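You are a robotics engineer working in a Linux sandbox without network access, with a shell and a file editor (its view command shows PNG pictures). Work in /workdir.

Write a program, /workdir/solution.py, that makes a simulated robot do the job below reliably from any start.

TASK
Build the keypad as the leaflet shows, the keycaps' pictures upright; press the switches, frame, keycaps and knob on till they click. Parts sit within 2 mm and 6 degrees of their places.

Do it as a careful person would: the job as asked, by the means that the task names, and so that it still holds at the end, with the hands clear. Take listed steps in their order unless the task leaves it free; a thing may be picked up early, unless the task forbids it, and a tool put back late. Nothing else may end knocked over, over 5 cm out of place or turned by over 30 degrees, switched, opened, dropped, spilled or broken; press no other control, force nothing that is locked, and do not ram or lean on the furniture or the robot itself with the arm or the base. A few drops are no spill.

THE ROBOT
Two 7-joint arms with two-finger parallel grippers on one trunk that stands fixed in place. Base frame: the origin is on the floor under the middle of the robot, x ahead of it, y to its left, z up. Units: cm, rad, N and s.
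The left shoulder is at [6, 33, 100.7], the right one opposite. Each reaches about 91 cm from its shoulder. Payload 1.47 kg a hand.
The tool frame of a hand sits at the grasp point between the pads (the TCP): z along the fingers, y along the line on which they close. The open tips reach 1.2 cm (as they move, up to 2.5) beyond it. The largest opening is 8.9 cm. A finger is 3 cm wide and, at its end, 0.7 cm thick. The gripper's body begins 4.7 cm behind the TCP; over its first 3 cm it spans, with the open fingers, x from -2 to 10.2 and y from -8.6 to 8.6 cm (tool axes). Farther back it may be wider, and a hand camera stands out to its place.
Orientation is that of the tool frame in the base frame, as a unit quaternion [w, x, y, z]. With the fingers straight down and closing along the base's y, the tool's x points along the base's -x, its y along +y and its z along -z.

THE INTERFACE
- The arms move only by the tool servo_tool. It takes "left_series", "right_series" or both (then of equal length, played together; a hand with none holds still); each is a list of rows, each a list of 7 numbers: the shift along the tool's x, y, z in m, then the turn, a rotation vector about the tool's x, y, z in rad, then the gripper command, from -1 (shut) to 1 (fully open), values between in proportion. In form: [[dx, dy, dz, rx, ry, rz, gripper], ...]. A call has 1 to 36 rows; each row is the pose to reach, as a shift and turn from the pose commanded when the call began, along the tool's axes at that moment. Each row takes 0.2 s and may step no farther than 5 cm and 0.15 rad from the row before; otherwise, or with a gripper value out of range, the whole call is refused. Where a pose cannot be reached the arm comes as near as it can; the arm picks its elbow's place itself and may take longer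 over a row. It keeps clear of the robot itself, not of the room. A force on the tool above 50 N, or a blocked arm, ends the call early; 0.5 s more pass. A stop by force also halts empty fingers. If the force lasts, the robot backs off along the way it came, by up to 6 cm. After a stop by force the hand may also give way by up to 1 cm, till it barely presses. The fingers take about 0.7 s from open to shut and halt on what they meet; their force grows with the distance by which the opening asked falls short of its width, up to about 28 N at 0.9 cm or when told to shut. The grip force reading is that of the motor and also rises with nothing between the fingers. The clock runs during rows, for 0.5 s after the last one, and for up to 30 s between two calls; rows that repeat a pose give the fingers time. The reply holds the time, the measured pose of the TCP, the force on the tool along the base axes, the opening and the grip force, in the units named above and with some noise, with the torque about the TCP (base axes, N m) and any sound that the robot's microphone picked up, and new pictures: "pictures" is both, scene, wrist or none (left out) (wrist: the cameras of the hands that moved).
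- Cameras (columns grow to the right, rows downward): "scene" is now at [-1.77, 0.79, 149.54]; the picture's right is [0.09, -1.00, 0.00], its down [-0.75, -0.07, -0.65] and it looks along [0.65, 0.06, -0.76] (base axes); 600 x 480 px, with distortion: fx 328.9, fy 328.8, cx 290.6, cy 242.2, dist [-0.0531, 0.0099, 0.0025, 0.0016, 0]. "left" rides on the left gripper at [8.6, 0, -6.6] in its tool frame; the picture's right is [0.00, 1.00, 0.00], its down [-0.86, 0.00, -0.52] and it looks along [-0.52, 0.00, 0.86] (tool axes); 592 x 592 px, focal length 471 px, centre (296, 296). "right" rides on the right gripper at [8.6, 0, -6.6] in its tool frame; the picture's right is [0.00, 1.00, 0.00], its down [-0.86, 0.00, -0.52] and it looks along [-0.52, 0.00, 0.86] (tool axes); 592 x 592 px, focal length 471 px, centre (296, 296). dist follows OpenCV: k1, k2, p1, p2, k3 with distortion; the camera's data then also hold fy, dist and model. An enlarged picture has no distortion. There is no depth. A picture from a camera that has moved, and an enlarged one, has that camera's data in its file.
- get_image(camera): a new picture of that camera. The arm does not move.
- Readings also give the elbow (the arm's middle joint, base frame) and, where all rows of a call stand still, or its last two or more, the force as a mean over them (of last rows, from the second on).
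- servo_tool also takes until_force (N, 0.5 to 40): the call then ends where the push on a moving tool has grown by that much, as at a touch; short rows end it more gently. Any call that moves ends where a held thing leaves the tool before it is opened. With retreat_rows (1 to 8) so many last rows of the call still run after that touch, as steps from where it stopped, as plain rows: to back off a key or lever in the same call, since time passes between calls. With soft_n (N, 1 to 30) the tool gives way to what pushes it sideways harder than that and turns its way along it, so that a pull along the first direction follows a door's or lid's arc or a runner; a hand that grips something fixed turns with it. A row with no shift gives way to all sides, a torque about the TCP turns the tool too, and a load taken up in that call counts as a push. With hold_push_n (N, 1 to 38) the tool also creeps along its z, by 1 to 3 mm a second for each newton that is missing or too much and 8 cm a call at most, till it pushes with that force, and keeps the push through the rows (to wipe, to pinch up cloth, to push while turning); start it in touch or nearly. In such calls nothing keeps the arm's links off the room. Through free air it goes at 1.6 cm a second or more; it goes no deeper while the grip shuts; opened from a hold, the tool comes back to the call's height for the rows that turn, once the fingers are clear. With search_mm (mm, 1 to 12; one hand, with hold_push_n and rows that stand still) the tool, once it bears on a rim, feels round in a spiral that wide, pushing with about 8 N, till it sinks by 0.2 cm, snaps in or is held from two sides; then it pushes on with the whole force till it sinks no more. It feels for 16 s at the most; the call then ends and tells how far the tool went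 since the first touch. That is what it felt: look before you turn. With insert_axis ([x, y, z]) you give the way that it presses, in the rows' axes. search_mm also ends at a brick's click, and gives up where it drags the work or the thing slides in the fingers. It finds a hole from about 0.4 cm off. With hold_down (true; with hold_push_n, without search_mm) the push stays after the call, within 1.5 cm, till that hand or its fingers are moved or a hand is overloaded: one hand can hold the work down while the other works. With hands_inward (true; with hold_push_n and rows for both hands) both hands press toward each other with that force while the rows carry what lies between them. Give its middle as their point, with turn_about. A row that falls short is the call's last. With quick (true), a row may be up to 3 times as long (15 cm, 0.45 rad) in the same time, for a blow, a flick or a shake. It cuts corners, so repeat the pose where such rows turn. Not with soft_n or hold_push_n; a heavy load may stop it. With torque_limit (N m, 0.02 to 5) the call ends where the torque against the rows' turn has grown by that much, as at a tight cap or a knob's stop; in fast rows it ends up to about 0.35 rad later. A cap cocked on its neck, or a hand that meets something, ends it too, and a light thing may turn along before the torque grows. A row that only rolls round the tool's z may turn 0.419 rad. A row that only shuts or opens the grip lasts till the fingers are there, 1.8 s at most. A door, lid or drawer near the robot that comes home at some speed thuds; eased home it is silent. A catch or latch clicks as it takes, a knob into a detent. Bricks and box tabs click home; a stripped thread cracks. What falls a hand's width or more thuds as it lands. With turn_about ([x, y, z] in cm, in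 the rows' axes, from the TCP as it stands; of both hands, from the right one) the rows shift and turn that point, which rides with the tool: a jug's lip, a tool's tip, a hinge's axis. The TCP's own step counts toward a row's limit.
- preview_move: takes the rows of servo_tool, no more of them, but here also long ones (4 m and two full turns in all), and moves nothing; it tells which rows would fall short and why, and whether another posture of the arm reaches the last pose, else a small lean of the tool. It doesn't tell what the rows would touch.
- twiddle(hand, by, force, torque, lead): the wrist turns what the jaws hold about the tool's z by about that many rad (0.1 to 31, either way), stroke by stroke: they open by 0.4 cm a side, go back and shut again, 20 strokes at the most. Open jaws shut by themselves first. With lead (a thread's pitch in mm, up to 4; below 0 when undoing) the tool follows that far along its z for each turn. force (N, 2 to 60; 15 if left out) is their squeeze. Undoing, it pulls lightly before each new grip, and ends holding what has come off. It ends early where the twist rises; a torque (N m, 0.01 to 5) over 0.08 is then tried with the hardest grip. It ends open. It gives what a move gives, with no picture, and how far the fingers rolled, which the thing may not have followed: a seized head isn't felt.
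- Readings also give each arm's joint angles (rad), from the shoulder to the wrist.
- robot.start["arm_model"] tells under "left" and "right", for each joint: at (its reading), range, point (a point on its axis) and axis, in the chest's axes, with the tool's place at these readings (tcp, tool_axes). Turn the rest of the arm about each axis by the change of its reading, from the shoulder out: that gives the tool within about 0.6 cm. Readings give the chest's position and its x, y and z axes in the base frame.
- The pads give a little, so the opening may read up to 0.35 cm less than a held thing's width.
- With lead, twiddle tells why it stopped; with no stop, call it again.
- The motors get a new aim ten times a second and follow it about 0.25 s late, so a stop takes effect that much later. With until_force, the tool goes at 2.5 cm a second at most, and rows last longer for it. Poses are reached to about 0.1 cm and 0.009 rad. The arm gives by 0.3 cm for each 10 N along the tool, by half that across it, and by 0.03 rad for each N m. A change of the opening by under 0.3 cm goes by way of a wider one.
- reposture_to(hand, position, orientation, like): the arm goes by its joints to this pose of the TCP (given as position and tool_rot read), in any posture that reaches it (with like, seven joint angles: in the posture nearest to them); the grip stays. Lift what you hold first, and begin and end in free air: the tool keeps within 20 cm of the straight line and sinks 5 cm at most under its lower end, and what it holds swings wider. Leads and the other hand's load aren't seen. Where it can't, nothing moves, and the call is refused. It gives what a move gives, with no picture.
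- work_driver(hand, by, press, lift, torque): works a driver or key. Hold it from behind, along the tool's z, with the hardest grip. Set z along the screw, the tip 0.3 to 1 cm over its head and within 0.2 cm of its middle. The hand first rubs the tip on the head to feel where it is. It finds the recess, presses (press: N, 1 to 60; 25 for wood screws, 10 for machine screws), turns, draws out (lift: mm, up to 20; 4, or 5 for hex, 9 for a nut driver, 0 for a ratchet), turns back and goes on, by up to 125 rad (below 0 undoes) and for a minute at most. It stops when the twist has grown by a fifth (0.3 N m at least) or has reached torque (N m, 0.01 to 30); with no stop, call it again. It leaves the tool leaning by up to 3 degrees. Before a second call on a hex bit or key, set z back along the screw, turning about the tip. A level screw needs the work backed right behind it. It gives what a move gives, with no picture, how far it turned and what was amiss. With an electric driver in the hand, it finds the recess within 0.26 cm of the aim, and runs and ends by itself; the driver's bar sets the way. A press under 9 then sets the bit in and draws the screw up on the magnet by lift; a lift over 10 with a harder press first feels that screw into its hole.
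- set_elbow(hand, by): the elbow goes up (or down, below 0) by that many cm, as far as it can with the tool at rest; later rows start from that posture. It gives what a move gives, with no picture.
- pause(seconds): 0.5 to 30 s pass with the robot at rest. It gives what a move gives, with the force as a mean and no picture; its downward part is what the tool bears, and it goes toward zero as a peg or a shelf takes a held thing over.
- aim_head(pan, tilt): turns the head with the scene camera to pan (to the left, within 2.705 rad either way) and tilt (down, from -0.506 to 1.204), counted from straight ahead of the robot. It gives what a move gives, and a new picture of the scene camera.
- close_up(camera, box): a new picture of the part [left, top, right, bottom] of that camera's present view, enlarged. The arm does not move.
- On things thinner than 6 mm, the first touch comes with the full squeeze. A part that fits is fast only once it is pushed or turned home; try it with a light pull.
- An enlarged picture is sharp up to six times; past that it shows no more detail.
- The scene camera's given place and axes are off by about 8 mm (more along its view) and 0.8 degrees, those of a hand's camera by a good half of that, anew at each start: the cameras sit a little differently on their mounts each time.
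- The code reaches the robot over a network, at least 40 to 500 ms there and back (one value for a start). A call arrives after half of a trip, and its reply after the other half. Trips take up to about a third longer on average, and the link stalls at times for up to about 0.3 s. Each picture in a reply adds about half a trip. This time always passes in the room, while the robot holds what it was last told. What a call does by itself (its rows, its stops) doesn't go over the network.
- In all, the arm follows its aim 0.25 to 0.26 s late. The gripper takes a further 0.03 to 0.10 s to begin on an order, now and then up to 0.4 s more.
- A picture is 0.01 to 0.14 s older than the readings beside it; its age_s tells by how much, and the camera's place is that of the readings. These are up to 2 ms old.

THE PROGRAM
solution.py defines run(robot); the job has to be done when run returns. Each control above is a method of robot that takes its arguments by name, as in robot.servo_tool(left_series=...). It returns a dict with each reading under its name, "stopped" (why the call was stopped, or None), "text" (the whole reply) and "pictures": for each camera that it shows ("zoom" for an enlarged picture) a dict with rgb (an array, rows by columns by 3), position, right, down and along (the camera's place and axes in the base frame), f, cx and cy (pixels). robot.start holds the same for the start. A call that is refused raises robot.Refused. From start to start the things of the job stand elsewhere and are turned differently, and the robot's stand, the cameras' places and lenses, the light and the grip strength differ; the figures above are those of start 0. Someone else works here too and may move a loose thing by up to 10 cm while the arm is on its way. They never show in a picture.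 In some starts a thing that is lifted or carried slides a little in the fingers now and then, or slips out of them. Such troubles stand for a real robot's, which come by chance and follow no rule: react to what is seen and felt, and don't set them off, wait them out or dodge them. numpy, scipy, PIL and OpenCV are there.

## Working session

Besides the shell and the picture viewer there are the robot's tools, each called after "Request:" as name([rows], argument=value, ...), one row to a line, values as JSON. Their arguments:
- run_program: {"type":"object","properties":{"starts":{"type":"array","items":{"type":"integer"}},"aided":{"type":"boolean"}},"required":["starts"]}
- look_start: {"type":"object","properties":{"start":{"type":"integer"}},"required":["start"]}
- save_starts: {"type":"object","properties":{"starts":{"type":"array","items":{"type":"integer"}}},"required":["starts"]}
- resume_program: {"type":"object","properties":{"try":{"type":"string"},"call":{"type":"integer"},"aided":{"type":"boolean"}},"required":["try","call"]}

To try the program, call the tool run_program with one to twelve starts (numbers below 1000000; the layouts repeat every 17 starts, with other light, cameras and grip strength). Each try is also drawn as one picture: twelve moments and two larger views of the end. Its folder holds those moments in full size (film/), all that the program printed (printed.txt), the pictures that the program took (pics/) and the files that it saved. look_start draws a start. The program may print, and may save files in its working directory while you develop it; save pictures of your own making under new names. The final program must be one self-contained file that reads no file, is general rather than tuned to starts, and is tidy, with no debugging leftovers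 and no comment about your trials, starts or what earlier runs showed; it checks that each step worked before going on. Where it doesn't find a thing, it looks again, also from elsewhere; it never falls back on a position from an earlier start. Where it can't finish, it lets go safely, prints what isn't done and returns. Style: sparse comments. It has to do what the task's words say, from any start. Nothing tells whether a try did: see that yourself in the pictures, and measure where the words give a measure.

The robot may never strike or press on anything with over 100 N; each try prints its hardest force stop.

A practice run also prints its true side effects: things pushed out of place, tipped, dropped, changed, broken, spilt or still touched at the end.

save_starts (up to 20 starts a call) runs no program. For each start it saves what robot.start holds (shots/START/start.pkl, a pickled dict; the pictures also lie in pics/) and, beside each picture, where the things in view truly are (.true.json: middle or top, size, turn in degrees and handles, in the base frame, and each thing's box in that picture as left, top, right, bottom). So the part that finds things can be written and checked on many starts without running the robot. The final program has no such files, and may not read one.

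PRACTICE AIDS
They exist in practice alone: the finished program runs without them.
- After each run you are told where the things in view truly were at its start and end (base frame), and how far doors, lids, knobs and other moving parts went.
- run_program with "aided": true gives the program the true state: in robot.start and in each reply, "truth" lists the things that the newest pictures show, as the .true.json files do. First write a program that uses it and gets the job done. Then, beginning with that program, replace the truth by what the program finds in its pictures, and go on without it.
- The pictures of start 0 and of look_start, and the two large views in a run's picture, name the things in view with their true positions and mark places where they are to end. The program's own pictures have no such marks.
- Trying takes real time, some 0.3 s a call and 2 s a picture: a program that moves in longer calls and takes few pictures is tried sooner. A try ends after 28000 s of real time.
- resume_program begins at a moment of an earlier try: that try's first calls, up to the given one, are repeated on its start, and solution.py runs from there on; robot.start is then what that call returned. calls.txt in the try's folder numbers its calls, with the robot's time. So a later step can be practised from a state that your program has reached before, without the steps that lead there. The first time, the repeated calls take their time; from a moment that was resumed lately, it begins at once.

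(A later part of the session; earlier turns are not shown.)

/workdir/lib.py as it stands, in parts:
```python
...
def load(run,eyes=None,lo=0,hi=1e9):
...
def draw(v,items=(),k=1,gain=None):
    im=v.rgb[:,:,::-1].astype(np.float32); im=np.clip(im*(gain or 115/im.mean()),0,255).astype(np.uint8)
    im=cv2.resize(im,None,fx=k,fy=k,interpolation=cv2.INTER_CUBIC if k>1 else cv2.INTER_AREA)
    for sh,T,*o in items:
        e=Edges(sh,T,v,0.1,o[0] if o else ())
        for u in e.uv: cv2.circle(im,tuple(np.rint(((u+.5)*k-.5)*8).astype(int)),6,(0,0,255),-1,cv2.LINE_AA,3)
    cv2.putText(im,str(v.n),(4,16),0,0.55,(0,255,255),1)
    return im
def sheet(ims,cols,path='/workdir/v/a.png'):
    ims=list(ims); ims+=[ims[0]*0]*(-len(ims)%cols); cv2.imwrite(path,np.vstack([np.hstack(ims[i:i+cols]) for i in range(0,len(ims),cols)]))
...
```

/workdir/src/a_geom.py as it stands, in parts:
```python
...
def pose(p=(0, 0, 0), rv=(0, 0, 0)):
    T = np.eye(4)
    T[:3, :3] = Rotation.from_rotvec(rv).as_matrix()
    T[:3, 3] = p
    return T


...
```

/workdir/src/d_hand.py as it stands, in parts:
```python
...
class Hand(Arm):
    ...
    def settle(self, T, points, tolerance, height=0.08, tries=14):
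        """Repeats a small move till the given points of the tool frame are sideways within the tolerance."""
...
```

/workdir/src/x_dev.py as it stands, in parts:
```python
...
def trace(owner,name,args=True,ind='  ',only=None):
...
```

Request:
run_program(starts=[102,103,104,105,106,107,108,109,110,111,114,115], aided=true)

```text
start 102: the program ran to its end; ended at 1076 s after 633 calls; force stops 0; side effects: none; picture: runs/025_start102/film.png
truly, at the start (base frame, cm): keypad case middle [62.7, 7.6, 72.9], turned -57.0 degrees; damping pad middle [54.7, 27.1, 73.9], turned -83.0 degrees; circuit board middle [61.6, 27.9, 74.9], turned -83.0 degrees; brass plate middle [69.1, 28.9, 73.9], turned -83.0 degrees; key switch middle [51.1, 0.9, 72.8], turned -30.0 degrees; keycap middle [76.6, -16.0, 72.6], turned 117.0 degrees; key switch middle [60.3, -8.9, 72.8], turned -7.0 degrees; keycap middle [63.5, -14.2, 72.6], turned 42.0 degrees; key switch middle [81.7, -18.6, 72.8], turned 104.0 degrees; keycap middle [71.7, -15.4, 72.6], turned 127.0 degrees; key switch middle [63.9, -5.9, 72.8], turned -73.0 degrees; keycap middle [55.8, -15.0, 72.6], turned 18.0 degrees; key switch middle [68.1, -9.6, 72.8], turned 114.0 degrees; keycap middle [63.8, -22.0, 72.6], turned 102.0 degrees; top frame middle [77.8, 29.9, 74.2], turned -83.0 degrees; volume knob middle [80.8, -3.7, 72.9], turned -125.0 degrees
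truly, at the end (base frame, cm): keypad case middle [57.5, 4.7, 72.9], turned -73.0 degrees; circuit board middle [57.4, 4.7, 73.9], turned -73.0 degrees; brass plate middle [57.5, 4.7, 73.6], turned -74.0 degrees; key switch middle [58.2, 2.3, 74.0], turned -76.0 degrees; keycap middle [56.1, 9.6, 75.0], turned -74.0 degrees; key switch middle [56.1, 9.6, 74.0], turned 17.0 degrees; keycap middle [56.6, 7.7, 75.0], turned -74.0 degrees; key switch middle [57.7, 4.1, 74.0], turned 107.0 degrees; keycap middle [57.2, 5.9, 75.0], turned -74.0 degrees; key switch middle [56.6, 7.7, 74.0], turned -74.0 degrees; keycap middle [57.7, 4.1, 75.0], turned -74.0 degrees; key switch middle [57.2, 5.9, 74.0], turned 106.0 degrees; keycap middle [58.2, 2.3, 75.0], turned -74.0 degrees; top frame middle [57.5, 4.7, 73.9], turned -74.0 degrees; volume knob middle [58.8, -0.1, 74.8], turned -110.0 degrees; parts rest middle [66.6, 28.6, 72.9], turned -83.0 degrees
the fingers met something beside the case
the plate has moved
The keypad is built.
calls 633 cpu 72

start 103: the program ran to its end; ended at 1262 s after 640 calls; force stops 0; side effects: none; picture: runs/025_start103/film.png
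truly, at the start (base frame, cm): keypad case middle [70.0, -6.0, 72.9], turned -90.0 degrees; damping pad middle [57.4, 18.1, 73.9], turned -88.0 degrees; circuit board middle [64.4, 18.3, 74.9], turned -88.0 degrees; brass plate middle [71.9, 18.5, 73.9], turned -88.0 degrees; key switch middle [75.6, -22.5, 72.8], turned 84.0 degrees; keycap middle [69.5, -18.6, 72.6], turned -81.0 degrees; key switch middle [52.2, -24.0, 72.8], turned -151.0 degrees; keycap middle [78.7, -7.6, 72.6], turned -5.0 degrees; key switch middle [72.0, -33.7, 72.8], turned 66.0 degrees; keycap middle [64.3, -1.2, 72.6], turned 79.0 degrees; key switch middle [52.1, -9.9, 72.8], turned -57.0 degrees; keycap middle [56.5, -8.4, 72.6], turned -51.0 degrees; key switch middle [63.3, -33.8, 72.8], turned 120.0 degrees; keycap middle [59.5, -4.6, 72.6], turned 95.0 degrees; top frame middle [80.7, 18.7, 74.2], turned -88.0 degrees; volume knob middle [81.0, 1.6, 72.9], turned 109.0 degrees
truly, at the end (base frame, cm): keypad case middle [55.7, 2.4, 72.9], turned -104.0 degrees; circuit board middle [55.7, 2.4, 73.9], turned -104.0 degrees; brass plate middle [55.6, 2.4, 73.6], turned -105.0 degrees; key switch middle [55.5, 1.8, 74.0], turned 75.0 degrees; keycap middle [56.9, 7.3, 75.0], turned -105.0 degrees; key switch middle [56.9, 7.3, 74.0], turned -104.0 degrees; keycap middle [56.4, 5.5, 75.0], turned -105.0 degrees; key switch middle [55.0, -0.1, 74.0], turned 75.0 degrees; keycap middle [55.9, 3.6, 75.0], turned -105.0 degrees; key switch middle [55.9, 3.6, 74.0], turned -105.0 degrees; keycap middle [55.5, 1.8, 75.0], turned -105.0 degrees; key switch middle [56.4, 5.5, 74.0], turned 75.0 degrees; keycap middle [55.0, -0.1, 75.0], turned -104.0 degrees; top frame middle [55.7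, 2.4, 73.9], turned -104.0 degrees; volume knob middle [54.5, -2.5, 74.8], turned 95.0 degrees; parts rest middle [69.4, 18.4, 72.9], turned -88.0 degrees
The keypad is built.
calls 640 cpu 65

start 104: the program ran to its end; ended at 1274 s after 647 calls; force stops 0; side effects: none; picture: runs/025_start104/film.png
truly, at the start (base frame, cm): keypad case middle [57.4, 12.5, 72.9], turned 177.0 degrees; damping pad middle [53.9, 24.3, 73.9], turned -90.0 degrees; circuit board middle [60.9, 24.4, 74.9], turned -90.0 degrees; brass plate middle [68.4, 24.4, 73.9], turned -90.0 degrees; key switch middle [76.0, -12.2, 72.8], turned 53.0 degrees; keycap middle [62.1, -7.3, 72.6], turned -102.0 degrees; key switch middle [73.7, -23.8, 72.8], turned 1.0 degrees; keycap middle [68.8, 0.9, 72.6], turned -8.0 degrees; key switch middle [68.3, 8.0, 72.8], turned 81.0 degrees; keycap middle [78.0, -5.9, 72.6], turned -4.0 degrees; key switch middle [52.0, 1.4, 72.8], turned -107.0 degrees; keycap middle [68.5, -8.8, 72.6], turned 46.0 degrees; key switch middle [52.5, -15.1, 72.8], turned -80.0 degrees; keycap middle [58.8, 2.4, 72.6], turned 144.0 degrees; top frame middle [77.2, 24.5, 74.2], turned -90.0 degrees; volume knob middle [59.0, -11.7, 72.9], turned -144.0 degrees
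truly, at the end (base frame, cm): keypad case middle [58.3, 4.0, 72.9], turned -69.0 degrees; circuit board middle [58.4, 4.0, 73.9], turned -69.0 degrees; brass plate middle [58.4, 4.1, 73.6], turned -69.0 degrees; key switch middle [59.3, 1.7, 74.0], turned 110.0 degrees; keycap middle [56.5, 8.8, 75.0], turned -69.0 degrees; key switch middle [57.9, 5.3, 74.0], turned 20.0 degrees; keycap middle [57.2, 7.0, 75.0], turned -69.0 degrees; key switch middle [58.6, 3.5, 74.0], turned 110.0 degrees; keycap middle [57.9, 5.3, 75.0], turned -69.0 degrees; key switch middle [56.5, 8.8, 74.0], turned -68.0 degrees; keycap middle [58.6, 3.5, 75.0], turned -70.0 degrees; key switch middle [57.2, 7.0, 74.0], turned -69.0 degrees; keycap middle [59.3, 1.7, 75.0], turned -69.0 degrees; top frame middle [58.3, 4.0, 73.9], turned -69.0 degrees; volume knob middle [60.2, -0.7, 74.8], turned -123.0 degrees; parts rest middle [65.9, 24.4, 72.9], turned -90.0 degrees
the left hand did not get through (stopped in row 11 (left hand): the held thing left the tool; the commanded pose is now the measured one)
The keypad is built.
calls 647 cpu 70

start 105: the program ran to its end; ended at 1235 s after 684 calls; force stops 0; side effects: pressed on entry door with the arm or base; picture: runs/025_start105/film.png
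truly, at the start (base frame, cm): keypad case middle [55.9, -43.1, 72.9], turned -135.0 degrees; damping pad middle [58.9, -18.3, 73.9], turned -127.0 degrees; circuit board middle [64.5, -22.4, 74.9], turned -127.0 degrees; brass plate middle [70.5, -26.9, 73.9], turned -127.0 degrees; key switch middle [37.3, -48.1, 72.8], turned 138.0 degrees; keycap middle [35.5, -64.9, 72.6], turned -123.0 degrees; key switch middle [50.0, -34.2, 72.8], turned 85.0 degrees; keycap middle [25.0, -57.5, 72.6], turned 143.0 degrees; key switch middle [50.5, -24.0, 72.8], turned -166.0 degrees; keycap middle [37.7, -55.1, 72.6], turned 14.0 degrees; key switch middle [40.4, -50.2, 72.8], turned -107.0 degrees; keycap middle [29.4, -51.1, 72.6], turned 165.0 degrees; key switch middle [44.0, -60.6, 72.8], turned -15.0 degrees; keycap middle [62.5, -50.4, 72.6], turned 90.0 degrees; top frame middle [77.6, -32.2, 74.2], turned -127.0 degrees; volume knob middle [44.8, -43.3, 72.9], turned -138.0 degrees
truly, at the end (base frame, cm): keypad case middle [54.8, -36.5, 72.9], turned -114.0 degrees; damping pad middle [54.8, -36.4, 72.6], turned -114.0 degrees; circuit board middle [54.8, -36.5, 73.9], turned -114.0 degrees; brass plate middle [54.8, -36.5, 73.6], turned -113.0 degrees; key switch middle [54.6, -37.0, 74.0], turned 67.0 degrees; keycap middle [56.8, -31.8, 75.0], turned -114.0 degrees; key switch middle [56.1, -33.5, 74.1], turned 156.0 degrees; keycap middle [25.0, -57.5, 72.6], turned 142.0 degrees; key switch middle [56.8, -31.8, 74.1], turned 157.0 degrees; key switch middle [53.8, -38.8, 74.0], turned -113.0 degrees; key switch middle [55.3, -35.3, 74.0], turned -25.0 degrees; keycap middle [62.5, -50.4, 72.6], turned 90.0 degrees; top frame middle [54.8, -36.5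, 73.9], turned -114.0 degrees; volume knob middle [44.8, -43.3, 72.9], turned -138.0 degrees; parts rest middle [68.5, -25.4, 72.9], turned -127.0 degrees
the switch is not gripped as it should be
the right hand did not get through (None)
the right hand did not get through (None)
the right hand did not get through (None)
the right hand did not get through (None)
the right hand did not get through (None)
the right hand did not get through (None)
the right hand did not get through (None)
the right hand did not get through (None)
the right hand did not get through (None)
the right hand did not get through (None)
the right arm is blocked (stopped (right hand): the arm was blocked (forearm on something outside); the commanded pose is now the measured one)
the right arm is blocked (stopped (right hand): the arm was blocked (forearm on something outside); the commanded pose is now the measured one)
the right arm is blocked (stopped (right hand): the arm was blocked (forearm on something outside); the commanded pose is now the measured one)
the right arm is blocked (stopped (right hand): the arm was blocked (forearm on something outside); the commanded pose is now the measured one)
the right arm is blocked (stopped (right hand): the arm was blocked (forearm on something outside); the commanded pose is now the measured one)
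the right arm is blocked (stopped (right hand): the arm was blocked (forearm on something outside); the commanded pose is now the measured one)
Not finished: the camera could not be fitted. Not fitted: camera, screen, chat, exit, knob.
calls 684 cpu 61

start 106: the program ran to its end; ended at 1324 s after 661 calls; force stops 0; side effects: none; picture: runs/025_start106/film.png
truly, at the start (base frame, cm): keypad case middle [70.0, -6.0, 72.9], turned -90.0 degrees; damping pad middle [57.0, 15.1, 73.9], turned -68.0 degrees; circuit board middle [63.5, 17.7, 74.9], turned -68.0 degrees; brass plate middle [70.4, 20.6, 73.9], turned -68.0 degrees; key switch middle [61.5, 2.7, 72.8], turned -108.0 degrees; keycap middle [54.9, -38.4, 72.6], turned 164.0 degrees; key switch middle [53.9, 4.9, 72.8], turned -68.0 degrees; keycap middle [74.1, -36.3, 72.6], turned -175.0 degrees; key switch middle [62.2, -9.7, 72.8], turned -57.0 degrees; keycap middle [64.3, -27.9, 72.6], turned -124.0 degrees; key switch middle [76.2, -21.3, 72.8], turned -125.0 degrees; keycap middle [76.0, -28.0, 72.6], turned 7.0 degrees; key switch middle [79.9, -0.4, 72.8], turned 55.0 degrees; keycap middle [63.8, -4.2, 72.6], turned -32.0 degrees; top frame middle [78.5, 23.9, 74.2], turned -68.0 degrees; volume knob middle [53.4, -16.9, 72.9], turned -18.0 degrees
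truly, at the end (base frame, cm): keypad case middle [55.3, -5.8, 72.9], turned -100.0 degrees; circuit board middle [55.3, -5.8, 73.9], turned -100.0 degrees; brass plate middle [55.4, -5.8, 73.6], turned -100.0 degrees; key switch middle [56.2, -0.8, 74.0], turned 79.0 degrees; keycap middle [56.2, -0.8, 75.0], turned -100.0 degrees; key switch middle [55.3, -6.4, 74.0], turned 78.0 degrees; keycap middle [55.9, -2.6, 75.0], turned -100.0 degrees; key switch middle [55.9, -2.6, 74.0], turned -11.0 degrees; keycap middle [55.6, -4.5, 75.0], turned -100.0 degrees; key switch middle [54.9, -8.3, 74.0], turned 170.0 degrees; keycap middle [55.3, -6.4, 75.0], turned -99.0 degrees; key switch middle [55.6, -4.5, 74.0], turned 79.0 degrees; keycap middle [54.9, -8.3, 75.0], turned -100.0 degrees; top frame middle [55.3, -5.8, 73.9], turned -100.0 degrees; volume knob middle [54.4, -10.7, 74.8], turned 2.0 degrees; parts rest middle [68.1, 19.6, 72.9], turned -68.0 degrees
the camera has slid in the fingers
The keypad is built.
calls 661 cpu 76

start 107: the program ran to its end; ended at 669 s after 320 calls; force stops 0; side effects: none; picture: runs/025_start107/film.png
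truly, at the start (base frame, cm): keypad case middle [70.0, 4.0, 72.9], turned -90.0 degrees; damping pad middle [57.7, 26.1, 73.9], turned -95.0 degrees; circuit board middle [64.6, 25.5, 74.9], turned -95.0 degrees; brass plate middle [72.1, 24.9, 73.9], turned -95.0 degrees; key switch middle [55.2, 14.5, 72.8], turned 50.0 degrees; keycap middle [67.9, -18.0, 72.6], turned -59.0 degrees; key switch middle [63.6, 0.6, 72.8], turned -155.0 degrees; keycap middle [81.0, -3.5, 72.6], turned -82.0 degrees; key switch middle [59.4, 14.6, 72.8], turned -6.0 degrees; keycap middle [57.3, -0.9, 72.6], turned 94.0 degrees; key switch middle [54.5, 3.2, 72.8], turned -57.0 degrees; keycap middle [82.4, -21.5, 72.6], turned 54.0 degrees; key switch middle [65.1, -23.7, 72.8], turned -28.0 degrees; keycap middle [81.8, 11.5, 72.6], turned 144.0 degrees; top frame middle [80.9, 24.2, 74.2], turned -95.0 degrees; volume knob middle [56.9, -18.0, 72.9], turned -128.0 degrees
truly, at the end (base frame, cm): keypad case middle [56.5, 3.2, 72.9], turned -94.0 degrees; damping pad middle [56.5, 3.2, 72.6], turned -95.0 degrees; circuit board middle [56.5, 3.1, 74.2], turned -94.0 degrees; brass plate middle [72.1, 24.9, 73.9], turned -95.0 degrees; key switch middle [55.2, 14.5, 72.8], turned 50.0 degrees; keycap middle [67.9, -18.0, 72.6], turned -59.0 degrees; key switch middle [63.6, 0.6, 72.8], turned -155.0 degrees; key switch middle [59.4, 14.6, 72.8], turned -6.0 degrees; keycap middle [63.3, 9.2, 72.6], turned 106.0 degrees; key switch middle [62.6, 3.8, 72.8], turned -69.0 degrees; keycap middle [82.4, -21.5, 72.6], turned 54.0 degrees; key switch middle [65.1, -23.7, 72.8], turned -28.0 degrees; top frame middle [80.9, 24.2, 74.2], turned -95.0 degrees; volume knob middle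 [56.9, -18.0, 72.9], turned -128.0 degrees; parts rest middle [69.6, 25.1, 72.9], turned -95.0 degrees
the switch is not where it was
the board does not lie flat in its place
Not finished: the board is not found. Not fitted: board, plate, switch, switch, switch, switch, switch, frame, microphone, camera, screen, chat, exit, knob.
calls 320 cpu 146

start 108: the program ran to its end; ended at 1412 s after 746 calls; force stops 0; side effects: none; picture: runs/025_start108/film.png
truly, at the start (base frame, cm): keypad case middle [66.9, 2.1, 72.9], turned -114.0 degrees; damping pad middle [57.3, 25.5, 73.9], turned -102.0 degrees; circuit board middle [64.2, 24.1, 74.9], turned -102.0 degrees; brass plate middle [71.5, 22.5, 73.9], turned -102.0 degrees; key switch middle [55.5, 9.4, 72.8], turned 136.0 degrees; keycap middle [81.0, -5.1, 72.6], turned -133.0 degrees; key switch middle [58.2, -7.1, 72.8], turned -37.0 degrees; keycap middle [56.4, -14.4, 72.6], turned 102.0 degrees; key switch middle [85.8, 0.2, 72.8], turned 105.0 degrees; keycap middle [73.7, -29.9, 72.6], turned 40.0 degrees; key switch middle [76.8, 2.2, 72.8], turned -108.0 degrees; keycap middle [53.7, -6.2, 72.6], turned -145.0 degrees; key switch middle [66.0, -23.1, 72.8], turned 171.0 degrees; keycap middle [73.4, -23.3, 72.6], turned 31.0 degrees; top frame middle [80.1, 20.7, 74.2], turned -102.0 degrees; volume knob middle [57.3, -21.9, 72.9], turned 46.0 degrees
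truly, at the end (base frame, cm): keypad case middle [55.3, 4.7, 72.9], turned -94.0 degrees; circuit board middle [55.2, 4.7, 73.9], turned -94.0 degrees; brass plate middle [55.3, 4.7, 73.6], turned -94.0 degrees; key switch middle [55.2, 4.1, 74.0], turned 86.0 degrees; keycap middle [55.6, 9.8, 75.0], turned -94.0 degrees; key switch middle [55.4, 6.0, 74.0], turned -95.0 degrees; keycap middle [55.5, 7.9, 75.0], turned -94.0 degrees; key switch middle [55.5, 7.9, 74.0], turned 87.0 degrees; keycap middle [55.4, 6.0, 75.0], turned -94.0 degrees; key switch middle [55.1, 2.2, 74.0], turned -94.0 degrees; keycap middle [55.2, 4.1, 75.0], turned -94.0 degrees; key switch middle [55.6, 9.8, 74.0], turned 87.0 degrees; keycap middle [55.1, 2.2, 75.0], turned -94.0 degrees; top frame middle [55.3, 4.7, 73.9], turned -94.0 degrees; volume knob middle [54.9, -0.3, 74.8], turned 72.0 degrees; parts rest middle [69.1, 23.0, 72.9], turned -102.0 degrees
the switch is not where it was
the right hand did not get through (stopped in row 10 (right hand): the held thing left the tool; the commanded pose is now the measured one)
the right hand did not arrive (stopped in row 6 (right hand): the held thing left the tool; the commanded pose is now the measured one)
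The keypad is built.
calls 746 cpu 108

start 109: the program ran to its end; ended at 1117 s after 622 calls; force stops 0; side effects: none; picture: runs/025_start109/film.png
truly, at the start (base frame, cm): keypad case middle [63.3, 1.7, 72.9], turned -172.0 degrees; damping pad middle [54.5, 28.9, 73.9], turned -98.0 degrees; circuit board middle [61.4, 27.9, 74.9], turned -98.0 degrees; brass plate middle [68.9, 27.0, 73.9], turned -98.0 degrees; key switch middle [58.4, -14.7, 72.8], turned 117.0 degrees; keycap middle [65.0, -18.1, 72.6], turned -42.0 degrees; key switch middle [54.8, -27.1, 72.8], turned 25.0 degrees; keycap middle [51.5, -19.4, 72.6], turned 48.0 degrees; key switch middle [80.4, -5.1, 72.8], turned -18.0 degrees; keycap middle [59.8, -5.6, 72.6], turned 134.0 degrees; key switch middle [67.7, -13.7, 72.8], turned -91.0 degrees; keycap middle [62.4, -31.7, 72.6], turned -136.0 degrees; key switch middle [59.3, -19.4, 72.8], turned -51.0 degrees; keycap middle [78.4, 13.0, 72.6], turned -156.0 degrees; top frame middle [77.6, 25.8, 74.2], turned -98.0 degrees; volume knob middle [61.0, 8.8, 72.9], turned 91.0 degrees
truly, at the end (base frame, cm): keypad case middle [54.2, 5.1, 72.9], turned -97.0 degrees; circuit board middle [54.2, 5.1, 73.9], turned -97.0 degrees; brass plate middle [54.2, 5.1, 73.6], turned -97.0 degrees; key switch middle [54.1, 4.4, 74.0], turned 173.0 degrees; keycap middle [54.9, 10.1, 75.0], turned -98.0 degrees; key switch middle [54.6, 8.2, 74.0], turned 82.0 degrees; keycap middle [54.6, 8.2, 75.0], turned -97.0 degrees; key switch middle [53.9, 2.6, 74.0], turned -7.0 degrees; keycap middle [54.4, 6.3, 75.0], turned -97.0 degrees; key switch middle [54.9, 10.1, 74.0], turned 172.0 degrees; keycap middle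 [54.1, 4.4, 75.0], turned -97.0 degrees; key switch middle [54.4, 6.3, 74.0], turned -7.0 degrees; keycap middle [53.9, 2.6, 75.0], turned -97.0 degrees; top frame middle [54.2, 5.1, 73.9], turned -97.0 degrees; volume knob middle [53.6, 0.0, 74.8], turned 23.0 degrees; parts rest middle [66.4, 27.3, 72.9], turned -98.0 degrees
the exit is not where it was
The keypad is built.
calls 622 cpu 82

start 110: the program ran to its end; ended at 1193 s after 684 calls; force stops 0; side effects: none; picture: runs/025_start110/film.png
truly, at the start (base frame, cm): keypad case middle [58.8, 7.8, 72.9], turned 87.0 degrees; damping pad middle [56.1, 24.4, 73.9], turned -81.0 degrees; circuit board middle [63.0, 25.4, 74.9], turned -81.0 degrees; brass plate middle [70.4, 26.6, 73.9], turned -81.0 degrees; key switch middle [81.6, 4.4, 72.8], turned -108.0 degrees; keycap middle [74.8, -22.4, 72.6], turned 155.0 degrees; key switch middle [65.3, -13.8, 72.8], turned 125.0 degrees; keycap middle [80.5, 12.9, 72.6], turned -128.0 degrees; key switch middle [82.8, -14.0, 72.8], turned 79.0 degrees; keycap middle [62.8, -21.4, 72.6], turned 89.0 degrees; key switch middle [68.7, 1.6, 72.8], turned -98.0 degrees; keycap middle [64.3, -7.4, 72.6], turned 140.0 degrees; key switch middle [64.7, -30.8, 72.8], turned 20.0 degrees; keycap middle [59.6, -11.1, 72.6], turned -14.0 degrees; top frame middle [79.1, 27.9, 74.2], turned -81.0 degrees; volume knob middle [56.8, -4.0, 72.9], turned 68.0 degrees
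truly, at the end (base frame, cm): keypad case middle [60.0, 3.3, 72.9], turned -66.0 degrees; circuit board middle [60.0, 3.3, 73.9], turned -66.0 degrees; brass plate middle [60.0, 3.4, 73.6], turned -67.0 degrees; key switch middle [61.0, 1.1, 74.0], turned -156.0 degrees; keycap middle [58.0, 8.1, 75.0], turned -67.0 degrees; key switch middle [59.5, 4.6, 74.0], turned 114.0 degrees; keycap middle [58.7, 6.3, 75.0], turned -67.0 degrees; key switch middle [60.3, 2.8, 74.0], turned 113.0 degrees; keycap middle [59.5, 4.6, 75.0], turned -67.0 degrees; key switch middle [58.0, 8.1, 74.0], turned 24.0 degrees; keycap middle [60.3, 2.8, 75.0], turned -66.0 degrees; key switch middle [58.7, 6.3, 74.0], turned 25.0 degrees; keycap middle [61.0, 1.1, 75.0], turned -67.0 degrees; top frame middle [60.0, 3.3, 73.9], turned -67.0 degrees; volume knob middle [62.1, -1.3, 74.8], turned 152.0 degrees; parts rest middle [67.9, 26.2, 72.9], turned -81.0 degrees
the frame has slid in the fingers
The keypad is built.
calls 684 cpu 74

start 111: the program ran to its end; ended at 1345 s after 645 calls; force stops 0; side effects: none; picture: runs/025_start111/film.png
truly, at the start (base frame, cm): keypad case middle [70.0, 4.0, 72.9], turned -90.0 degrees; damping pad middle [55.3, 23.8, 73.9], turned -76.0 degrees; circuit board middle [62.1, 25.5, 74.9], turned -76.0 degrees; brass plate middle [69.3, 27.4, 73.9], turned -76.0 degrees; key switch middle [61.5, -15.5, 72.8], turned -71.0 degrees; keycap middle [50.3, 7.9, 72.6], turned 60.0 degrees; key switch middle [77.3, -11.5, 72.8], turned -154.0 degrees; keycap middle [58.4, 8.8, 72.6], turned -74.0 degrees; key switch middle [60.2, -2.7, 72.8], turned -21.0 degrees; keycap middle [62.0, -31.1, 72.6], turned -26.0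 degrees; key switch middle [60.5, -10.0, 72.8], turned -107.0 degrees; keycap middle [68.0, -35.4, 72.6], turned 171.0 degrees; key switch middle [68.2, -21.6, 72.8], turned -103.0 degrees; keycap middle [57.6, -25.4, 72.6], turned -159.0 degrees; top frame middle [77.9, 29.6, 74.2], turned -76.0 degrees; volume knob middle [83.3, -24.5, 72.9], turned 174.0 degrees
truly, at the end (base frame, cm): keypad case middle [53.6, -2.7, 72.9], turned -82.0 degrees; circuit board middle [53.6, -2.7, 73.9], turned -82.0 degrees; brass plate middle [53.6, -2.7, 73.6], turned -82.0 degrees; key switch middle [53.1, 0.4, 74.0], turned -81.0 degrees; keycap middle [52.9, 2.3, 75.0], turned -83.0 degrees; key switch middle [53.4, -1.4, 74.0], turned -172.0 degrees; keycap middle [53.1, 0.4, 75.0], turned -82.0 degrees; key switch middle [53.9, -5.2, 74.0], turned -82.0 degrees; keycap middle [53.4, -1.4, 75.0], turned -83.0 degrees; key switch middle [52.9, 2.3, 74.0], turned -171.0 degrees; keycap middle [53.7, -3.3, 75.0], turned -83.0 degrees; key switch middle [53.7, -3.3, 74.0], turned -82.0 degrees; keycap middle [53.9, -5.2, 75.0], turned -82.0 degrees; top frame middle [53.6, -2.7, 73.9], turned -82.0 degrees; volume knob middle [54.3, -7.7, 74.8], turned -177.0 degrees; parts rest middle [66.9, 26.8, 72.9], turned -76.0 degrees
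the switch has slid in the fingers
the screen is not where it was
The keypad is built.
calls 645 cpu 94

start 114: the program ran to its end; ended at 1461 s after 749 calls; force stops 0; side effects: none; picture: runs/025_start114/film.png
truly, at the start (base frame, cm): keypad case middle [70.0, -1.0, 72.9], turned -90.0 degrees; damping pad middle [57.9, 24.3, 73.9], turned -90.0 degrees; circuit board middle [64.9, 24.3, 74.9], turned -90.0 degrees; brass plate middle [72.4, 24.4, 73.9], turned -90.0 degrees; key switch middle [75.6, 3.4, 73.0], turned -64.0 degrees; keycap middle [58.4, -9.8, 72.6], turned -92.0 degrees; key switch middle [70.8, -13.9, 72.8], turned -144.0 degrees; keycap middle [68.8, -23.1, 72.6], turned -50.0 degrees; key switch middle [72.7, -27.3, 72.8], turned 98.0 degrees; keycap middle [62.3, -4.9, 72.6], turned -105.0 degrees; key switch middle [66.3, -14.3, 72.8], turned -55.0 degrees; keycap middle [57.7, -18.5, 72.6], turned 55.0 degrees; key switch middle [83.0, -9.4, 72.8], turned 4.0 degrees; keycap middle [69.4, -32.9, 72.6], turned 8.0 degrees; top frame middle [81.2, 24.4, 74.2], turned -90.0 degrees; volume knob middle [53.2, -23.3, 72.9], turned -155.0 degrees
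truly, at the end (base frame, cm): keypad case middle [56.5, 2.5, 72.9], turned -93.0 degrees; circuit board middle [56.6, 2.5, 73.9], turned -93.0 degrees; brass plate middle [56.5, 2.5, 73.6], turned -93.0 degrees; key switch middle [56.4, 0.0, 74.0], turned -93.0 degrees; keycap middle [56.8, 7.6, 75.0], turned -93.0 degrees; key switch middle [56.5, 1.9, 74.0], turned -94.0 degrees; keycap middle [56.7, 5.7, 75.0], turned -93.0 degrees; key switch middle [56.7, 5.7, 74.0], turned 87.0 degrees; keycap middle [56.6, 3.8, 75.0], turned -93.0 degrees; key switch middle [56.8, 7.6, 74.0], turned -3.0 degrees; keycap middle [56.5, 1.9, 75.0], turned -93.0 degrees; key switch middle [56.6, 3.8, 74.0], turned -3.0 degrees; keycap middle [56.4, 0.0, 75.0], turned -93.0 degrees; top frame middle [56.5, 2.5, 73.9], turned -93.0 degrees; volume knob middle [56.3, -2.5, 74.8], turned -128.0 degrees; parts rest middle [69.9, 24.4, 72.9], turned -90.0 degrees
the left hand did not arrive (stopped in row 8 (left hand): the held thing left the tool; the commanded pose is now the measured one)
the switch has moved
the right hand did not get through (stopped in row 12 (right hand): the held thing left the tool; the commanded pose is now the measured one)
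The keypad is built.
calls 749 cpu 111

start 115: the program ran to its end; ended at 1359 s after 473 calls; force stops 0; side effects: none; picture: runs/025_start115/film.png
truly, at the start (base frame, cm): keypad case middle [55.9, -43.1, 72.9], turned -135.0 degrees; damping pad middle [60.9, -14.9, 73.9], turned -135.0 degrees; circuit board middle [65.9, -19.8, 74.9], turned -135.0 degrees; brass plate middle [71.2, -25.1, 73.9], turned -135.0 degrees; key switch middle [45.6, -67.3, 72.8], turned 96.0 degrees; keycap middle [32.9, -52.1, 72.6], turned -85.0 degrees; key switch middle [30.8, -42.7, 72.8], turned -15.0 degrees; keycap middle [50.5, -37.9, 72.6], turned 126.0 degrees; key switch middle [59.9, -66.1, 72.8], turned 12.0 degrees; keycap middle [38.7, -43.3, 72.6], turned 28.0 degrees; key switch middle [42.5, -50.2, 72.8], turned -168.0 degrees; keycap middle [35.9, -49.6, 72.6], turned -52.0 degrees; key switch middle [46.5, -30.2, 72.8], turned -4.0 degrees; keycap middle [58.1, -32.6, 72.6], turned -111.0 degrees; top frame middle [77.5, -31.3, 74.2], turned -135.0 degrees; volume knob middle [50.7, -58.7, 72.9], turned -77.0 degrees
truly, at the end (base frame, cm): keypad case middle [62.0, -54.3, 72.9], turned -116.0 degrees; damping pad middle [61.9, -54.3, 72.6], turned -116.0 degrees; circuit board middle [61.9, -54.4, 74.2], turned -116.0 degrees; brass plate middle [71.2, -25.1, 73.9], turned -135.0 degrees; keycap middle [50.5, -37.9, 72.6], turned 126.0 degrees; key switch middle [59.9, -66.1, 72.8], turned 12.0 degrees; keycap middle [38.7, -43.3, 72.6], turned 28.0 degrees; key switch middle [42.5, -50.2, 72.8], turned -168.0 degrees; key switch middle [46.5, -30.2, 72.8], turned -4.0 degrees; keycap middle [58.1, -32.6, 72.6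], turned -111.0 degrees; top frame middle [77.5, -31.3, 74.2], turned -135.0 degrees; volume knob middle [50.7, -58.7, 72.9], turned -77.0 degrees; parts rest middle [69.5, -23.3, 72.9], turned -135.0 degrees
the board does not lie flat in its place
the board has moved
the board has moved
the board is not gripped as it should be
the board is not gripped as it should be
the board has moved
the board has moved
the board has moved
the board is not gripped as it should be
the board is not gripped as it should be
the board is not gripped as it should be
Not finished: the board could not be fitted. Not fitted: board, plate, switch, switch, switch, switch, switch, frame, microphone, camera, screen, chat, exit, knob.
calls 473 cpu 300
```

```bash
cd /workdir; cat > tr.sh <<'E'
# sh tr.sh run from-pattern lines
grep -v "^    find\|settle.*True" runs/$1/trace.txt | sed 's/servo_tool//; s/the commanded pose.*//; s/rv\[ *-\?0\. *-\?0\. */y[/g; s/  */ /g; s/stopped in row [0-9]* ([a-z]* hand)://' | cut -c1-190 | grep -E -m ${5:-9} -B${4:-0} -A${3:-20} "$2"
E
sh tr.sh 025_start107 "install board" 32 0 1; echo; sh tr.sh 025_start115 "install board" 32 0 1; echo; for s in 102 103 104 106 108 109 110 111 114; do sh tr.sh 025_start$s "install board" 18 0 1 | grep -E "fit sight|feel|#" | tr '\n' '|' | cut -c1-330; echo; done
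```

```text
== cp 186 t 337.1 install board
 refit 191 -> ([64.6 25.47 73.8 ]y[-94.4],0.986)
 confirm 191 board [64.63 25.5 73.8 ]y[-94.4] -> None
 take 194 board 0.080 L [64.63 25.5 73.8 ]y[-94.4] G(w1.21,l0.00) -> None
 fit sight [-0.05 0.02 0. ]y[-0.3] 0.96
 fit see_keypad [ 0.04 -0.05 0. ]y[0.1] 0.9
 line_up 204 -> ([56.19 -1.25 75.46]rv[131.3 123.2 -0. ],.)
 feel 213 -4.300 0 0.850 -> 0.200
 # 214 ufNone z3.50 F[-2.1, 1.0, 4.4] M[-0.07, 0.05, -0.01] w0.02
 rub 214 -4.300 0.150 -> None
 feel 217 -4.300 0 0.850 -> 0.210
 # 218 ufNone z3.52 F[-2.1, 0.8, 3.8] M[-0.07, 0.04, -0.01] w0.02
 rub 218 -4.300 0.250 -> None
 feel 221 -4.300 0 0.850 -> 0.190
 # 222 ufNone z3.50 F[-2.3, 0.9, 4.8] M[-0.02, 0.0, -0.06] w0.02
 rub 222 -4.300 0.400 -> None
 feel 225 -4.300 0 0.850 -> 0.200
== cp 228 t 410.8 g board

== cp 121 t 274.2 install board
 refit 125 -> ([ 65.94 -19.84 73.8 ]y[-135.],0.973)
 confirm 125 board [ 65.91 -19.79 73.8 ]y[-134.6] -> None
 take 128 board 0.187 R [ 65.91 -19.79 73.8 ]y[-134.6] G(w1.21,l0.00) -> None
 fit sight [-0.01 0.03 -0. ]y[-0.5] 0.96
 fit see_keypad [0. 0.04 0. ]y[0.] 0.82
 line_up 141 -> ([ 60.03 -58.27 75.44]rv[-152.3 -96. -0. ],.)
 feel 149 -4.300 0 0.850 -> 0.650
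 # 150 ufNone z3.91 F[-0.9, 1.2, 1.9] M[-0.01, 0.03, 0.01] w0.01
 rub 150 -4.300 0.150 -> None
 feel 152 -4.300 0 0.850 -> 0.610
 # 153 ufNone z3.87 F[-0.7, -0.4, 3.9] M[0.0, 0.07, -0.01] w0.01
 rub 153 -4.300 0.250 -> None
 feel 156 -4.300 0 0.850 -> 0.170
 # 157 ufNone z3.52 F[-1.0, 2.2, 2.7] M[0.0, 0.05, -0.01] w0.01
 rub 157 -4.300 0.400 -> None
 feel 160 -4.300 0 0.850 -> 0.210
== cp 163 t 365.9 g board
 locate 204 board -> None
== cp 204 t 511.7 install board
 refit 207 -> ([ 63. -52.12 73.8 ]y[-116.1],0.694)
 confirm 207 TROUBLE the board has moved
 take 207 TROUBLE the board has moved
== cp 210 t 534.8 install board
 refit 214 -> ([ 62.87 -52.46 73.8 ]y[63.9],0.557)
 confirm 214 TROUBLE the board has moved
 take 214 TROUBLE the board has moved
== cp 217 t 551.0 install board
 refit 220 -> ([ 62.08 -53.99 73.8 ]y[63.9],0.756)
 confirm 220 board [ 62.12 -53.98 73.8 ]y[63.9] -> None
 take 229 TROUBLE the board is not gripped as it should be
== cp 232 t 580.5 g board
 locate 271 board -> None

 fit sight [-0.01 0.01 -0. ]y[-0.2] 0.98| feel 204 -4.300 0 0.850 -> 0.020| feel 209 2.300 0 0.850 -> 0.010| fit sight [-0.01 0.01 0. ]y[0.2] 0.77|

 fit sight [ 0.01 -0.03 0. ]y[0.3] 0.89| feel 209 -4.300 0 0.850 -> 0.010| feel 214 2.300 0 0.850 -> 0.000| fit sight [-0.07 -0.01 0. ]y[0.] 0.79| feel 245 -5.500 1.571 1.710 -> -0.020| feel 250 3.200 1.571 1.710 -> -0.010|

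 fit sight [0.03 0.02 0. ]y[-0.1] 0.97| feel 201 -4.300 0 0.850 -> 0.000| feel 206 2.300 0 0.850 -> 0.000| fit sight [0. 0. 0.]y[-0.1] 0.69| feel 230 -5.500 1.571 1.710 -> 0.270| # 231 ufNone z4.16 F[-1.4, -0.7, 3.9] M[-0.03, 0.07, -0.04] w0.0|

 fit sight [0.02 0.03 0. ]y[-0.1] 0.97| feel 190 -4.300 0 0.850 -> 0.000| feel 195 2.300 0 0.850 -> 0.000| fit sight [-0.13 -0.03 0. ]y[-0.3] 0.69| feel 236 -5.500 1.571 1.710 -> 0.280| # 237 ufNone z4.20 F[-1.1, 0.7, 1.1] M[-0.01, -0.02, 0.02] w0.0|

 fit sight [-0.03 0.02 0. ]y[-0.4] 0.96| feel 198 -4.300 0 0.850 -> 0.000| feel 203 2.300 0 0.850 -> -0.010| fit sight [0. 0.01 0. ]y[0.1] 0.75| feel 231 -5.500 1.571 1.710 -> -0.010| feel 236 3.200 1.571 1.710 -> -0.010|

 fit sight [ 0.03 -0.01 0. ]y[-0.1] 0.97| feel 188 -4.300 0 0.850 -> 0.000| feel 193 2.300 0 0.850 -> -0.020| fit sight [-0.01 0.01 0. ]y[-0.2] 0.69| feel 230 -5.500 1.571 1.710 -> -0.010| feel 235 3.200 1.571 1.710 -> -0.010|

 fit sight [-0.07 0.07 -0. ]y[-0.6] 0.96| feel 201 -4.300 0 0.850 -> 0.010| feel 206 2.300 0 0.850 -> 0.010| fit sight [ 0.05 -0.03 0. ]y[-0.1] 0.78| feel 255 -5.500 1.571 1.710 -> 0.290| # 256 ufNone z4.26 F[-0.5, 0.0, 0.6] M[-0.03, -0.05, 0.0] w0.02|

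 fit sight [-0. -0.03 0. ]y[0.1] 0.97| feel 212 -4.300 0 0.850 -> 0.000| feel 217 2.300 0 0.850 -> 0.020| fit sight [-0.05 0.02 0. ]y[-0.2] 0.67| feel 245 -5.500 1.571 1.710 -> 0.010| feel 250 3.200 1.571 1.710 -> 0.000|

 fit sight [ 0.03 -0.03 -0. ]y[0.4] 0.97| feel 208 -4.300 0 0.850 -> 0.020| feel 213 2.300 0 0.850 -> 0.000| # 226  the held thing left the tool; |
```

```bash
cd /workdir && export OMP_NUM_THREADS=1; cat > /tmp/q.py <<'E'
import sys,pickle
run,lo,hi=sys.argv[1],int(sys.argv[2]),int(sys.argv[3]); name=sys.argv[4] if len(sys.argv)>4 else None
for n,(k,kw,r) in enumerate(pickle.load(open(f'/workdir/runs/{run}/log.pkl','rb')),1):
    if lo<=n<=hi:
        h='left' if 'left_series' in kw or kw.get('hand')=='left' or kw.get('camera')=='left' else 'right'
        s=f"{n} {k[:6]} {h[0]} n{len(kw.get(h+'_series',[]))} uf{kw.get('until_force','')}"
        if h+'_position' in r: s+=f" p{r[h+'_position']} F{r[h+'_ft_force']} w{r[h+'_grip_width']} {'STOP '+r['stopped'][-90:-45] if r.get('stopped') else ''}"
        if name=='q' and h+'_position' in r: s+=f" q{[round(x,1) for x in r[h+'_joint angles']]} e{r[h+'_elbow']}"
        elif name and r.get('truth'): s+=' '+str([(t['centre'],t['foot_top_z'],t['yaw'],t['tilt']) for t in r['truth'] if name in t['name']])
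        print(s)
E
python3 /tmp/q.py 025_start107 200 213 board; python3 /tmp/q.py 025_start115 137 149 board; for s in 102 103 104 106 108 109 110 111 114; do grep -E "feel.* 1.710|rub" runs/025_start$s/trace.txt | awk '{printf "%s:%s:%s ",$1,$3,$NF}'; grep "truth" runs/025_start$s/trace.txt | head -1 | cut -c1-10; done
```

```text
200 servo_ l n5 uf p[56.12, -1.22, 76.74] F[0.1, -0.1, -0.1] w1.21  [([56.5, 3.2, 75.1], [73.9, 76.2], -94.0, 1)]
201 servo_ l n3 uf p[56.21, -1.23, 76.72] F[-0.2, 0.0, -0.3] w1.21  [([56.6, 3.2, 75.1], [74.0, 76.3], -94.0, 0)]
202 servo_ l n3 uf p[56.11, -1.19, 76.72] F[-0.9, -0.2, 0.9] w1.21  [([56.4, 3.2, 75.1], [73.9, 76.2], -94.0, 0)]
203 servo_ l n3 uf p[56.11, -1.17, 76.71] F[-0.4, 0.6, 0.4] w1.21  [([56.4, 3.2, 75.0], [73.9, 76.2], -94.0, 1)]
204 servo_ l n3 uf p[56.18, -1.28, 76.76] F[0.8, 0.8, 0.0] w1.21  [([56.5, 3.2, 75.1], [73.9, 76.3], -94.0, 1)]
205 servo_ l n6 uf3 p[56.24, -1.35, 76.2] F[0.7, -0.4, 0.4] w1.21 STOP  as was asked; the commanded pose now lies on [([56.5, 3.1, 74.6], [73.4, 75.7], -94.0, 0)]
206 servo_ l n4 uf p[56.24, -1.35, 76.2] F[-0.9, 0.3, 0.0] w1.94  [([56.5, 3.2, 74.2], [72.7, 75.7], -94.0, 3)]
207 servo_ l n4 uf p[56.21, -1.35, 76.88] F[-0.5, 0.4, 0.0] w1.94  [([56.5, 3.2, 74.2], [72.7, 75.7], -94.0, 3)]
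208 servo_ l n6 uf p[56.18, -1.23, 80.69] F[0.3, -0.4, 0.3] w1.94  [([56.5, 3.2, 74.2], [72.7, 75.7], -94.0, 3)]
209 servo_ l n3 uf p[56.18, -1.23, 80.69] F[-0.6, -1.4, -0.3] w0.02  [([56.5, 3.2, 74.2], [72.7, 75.7], -94.0, 3)]
210 servo_ l n6 uf p[56.82, 7.58, 80.75] F[0.6, 0.1, -0.8] w0.02  [([56.5, 3.2, 74.2], [72.7, 75.7], -94.0, 3)]
211 servo_ l n4 uf p[56.79, 7.46, 76.86] F[-1.6, 0.8, 0.3] w0.02  [([56.5, 3.2, 74.2], [72.7, 75.7], -94.0, 3)]
212 servo_ l n7 uf2.5 p[56.84, 7.32, 75.61] F[-0.4, -0.4, -1.0] w0.02  [([56.5, 3.2, 74.2], [72.7, 75.7], -94.0, 3)]
213 servo_ l n13 uf2.5 p[56.81, 7.35, 75.51] F[-0.3, 0.1, 1.0] w0.02 STOP  as was asked; the commanded pose now lies on [([56.5, 3.2, 74.2], [72.7, 75.7], -94.0, 3)]
137 servo_ r n3 uf p[60.08, -58.29, 76.61] F[0.8, 0.1, -0.2] w1.19  [([62.0, -54.3, 75.0], [73.8, 76.1], -116.0, 0)]
138 servo_ r n3 uf p[60.06, -58.25, 76.7] F[-0.4, -0.5, -0.5] w1.19  [([62.0, -54.3, 75.1], [74.0, 76.3], -116.0, 0)]
139 servo_ r n3 uf p[60.07, -58.25, 76.69] F[0.5, -0.6, 0.5] w1.19  [([62.0, -54.3, 75.1], [74.0, 76.3], -116.0, 0)]
140 servo_ r n3 uf p[60.06, -58.25, 76.69] F[-0.1, -0.1, -0.5] w1.19  [([62.0, -54.3, 75.1], [73.9, 76.3], -116.0, 0)]
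141 servo_ r n3 uf p[60.01, -58.25, 76.68] F[0.0, -0.5, 0.2] w1.19  [([61.9, -54.2, 75.1], [74.0, 76.2], -116.0, 0)]
142 servo_ r n6 uf3 p[59.95, -58.33, 76.16] F[-0.2, 0.5, 0.2] w1.19 STOP  as was asked; the commanded pose now lies on [([61.9, -54.3, 74.6], [73.4, 75.7], -116.0, 0)]
143 servo_ r n4 uf p[59.95, -58.34, 76.16] F[0.2, -0.2, -0.6] w1.85  [([61.9, -54.3, 74.6], [73.4, 75.7], -116.0, 0)]
144 servo_ r n4 uf p[59.95, -58.37, 76.78] F[0.5, -0.7, -0.7] w1.92  [([61.9, -54.3, 74.6], [73.4, 75.7], -116.0, 0)]
145 servo_ r n6 uf p[59.88, -58.36, 80.72] F[0.6, 0.2, 0.0] w1.86  [([61.9, -54.3, 74.6], [73.4, 75.7], -116.0, 0)]
146 servo_ r n3 uf p[59.88, -58.37, 80.71] F[0.1, 0.0, 0.0] w0.01  [([61.9, -54.3, 74.6], [73.4, 75.7], -116.0, 0)]
147 servo_ r n6 uf p[63.9, -50.46, 80.52] F[-0.4, -0.3, 0.6] w0.01  [([61.9, -54.3, 74.6], [73.4, 75.7], -116.0, 0)]
148 servo_ r n4 uf p[63.9, -50.42, 76.94] F[-0.6, -0.3, 0.5] w0.01  [([61.9, -54.3, 74.6], [73.4, 75.7], -116.0, 0)]
149 servo_ r n7 uf2.5 p[63.87, -50.38, 75.96] F[0.3, -0.2, 1.5] w0.01 STOP  as was asked; the commanded pose now lies on [([62.2, -54.4, 74.5], [72.7, 76.3], -115.0, 17)]
feel:-5.500:0.010 feel:3.200:-0.010     truth 
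feel:-5.500:-0.020 feel:3.200:-0.010     truth 
feel:-5.500:0.270 rub:-5.500:None feel:-5.500:0.000 feel:3.200:0.000     truth 
feel:-5.500:0.280 rub:-5.500:None feel:-5.500:0.030 feel:3.200:0.220 rub:3.200:None feel:3.200:0.210 rub:3.200:None feel:3.200:0.220 rub:3.200:None feel:3.200:0.000     truth 
feel:-5.500:-0.010 feel:3.200:-0.010     truth 
feel:-5.500:-0.010 feel:3.200:-0.010     truth 
feel:-5.500:0.290 rub:-5.500:None feel:-5.500:0.000 feel:3.200:-0.010     truth 
feel:-5.500:0.010 feel:3.200:0.000     truth 
feel:-5.500:-0.010 feel:3.200:0.000     truth 
```

```bash
cd /workdir && export OMP_NUM_THREADS=1; cat > /tmp/v.py <<'E'
import sys; sys.path.insert(0,'/workdir')
from lib import *
ims=[]
for run,lo,hi in (('025_start107',228,236),('025_start115',204,221)):
    V=load(run,None,lo,hi)
    for n,v in list(V.items())[:3]:
        print(run,n,[(t['name'],t['centre'],t['foot_top_z'],t['yaw'],t['tilt']) for t in v.truth if t['name'] in('circuit board','keypad case','damping pad')])
        ims.append(cv2.resize(draw(v),(500,500)))
sheet(ims,3)
E
python3 /tmp/v.py
```

```text
025_start107 231 [('keypad case', [56.5, 3.2, 72.9], [72.0, 73.7], -94.0, 0), ('damping pad', [56.5, 3.2, 72.6], [72.5, 72.7], -95.0, 0), ('circuit board', [56.5, 3.1, 74.2], [72.7, 75.7], -94.0, 3)]
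025_start107 234 [('keypad case', [56.5, 3.2, 72.9], [72.0, 73.7], -94.0, 0), ('damping pad', [56.5, 3.2, 72.6], [72.5, 72.7], -95.0, 0), ('circuit board', [56.5, 3.1, 74.2], [72.7, 75.7], -94.0, 3)]
025_start107 236 [('keypad case', [56.5, 3.2, 72.9], [72.0, 73.7], -94.0, 0), ('damping pad', [56.5, 3.2, 72.6], [72.5, 72.7], -95.0, 0), ('circuit board', [56.5, 3.1, 74.2], [72.7, 75.7], -94.0, 3)]
025_start115 204 [('keypad case', [62.0, -54.3, 72.9], [72.0, 73.7], -116.0, 0), ('damping pad', [61.9, -54.3, 72.6], [72.5, 72.7], -116.0, 0), ('circuit board', [61.9, -54.4, 74.2], [72.7, 75.7], -116.0, 3)]
025_start115 207 [('keypad case', [62.0, -54.3, 72.9], [72.0, 73.7], -116.0, 0), ('damping pad', [61.9, -54.3, 72.6], [72.5, 72.7], -116.0, 0), ('circuit board', [61.9, -54.4, 74.2], [72.7, 75.7], -116.0, 3)]
025_start115 214 [('keypad case', [62.0, -54.3, 72.9], [72.0, 73.7], -116.0, 0), ('damping pad', [61.9, -54.3, 72.6], [72.5, 72.7], -116.0, 0), ('circuit board', [61.9, -54.4, 74.2], [72.7, 75.7], -116.0, 3)]
```

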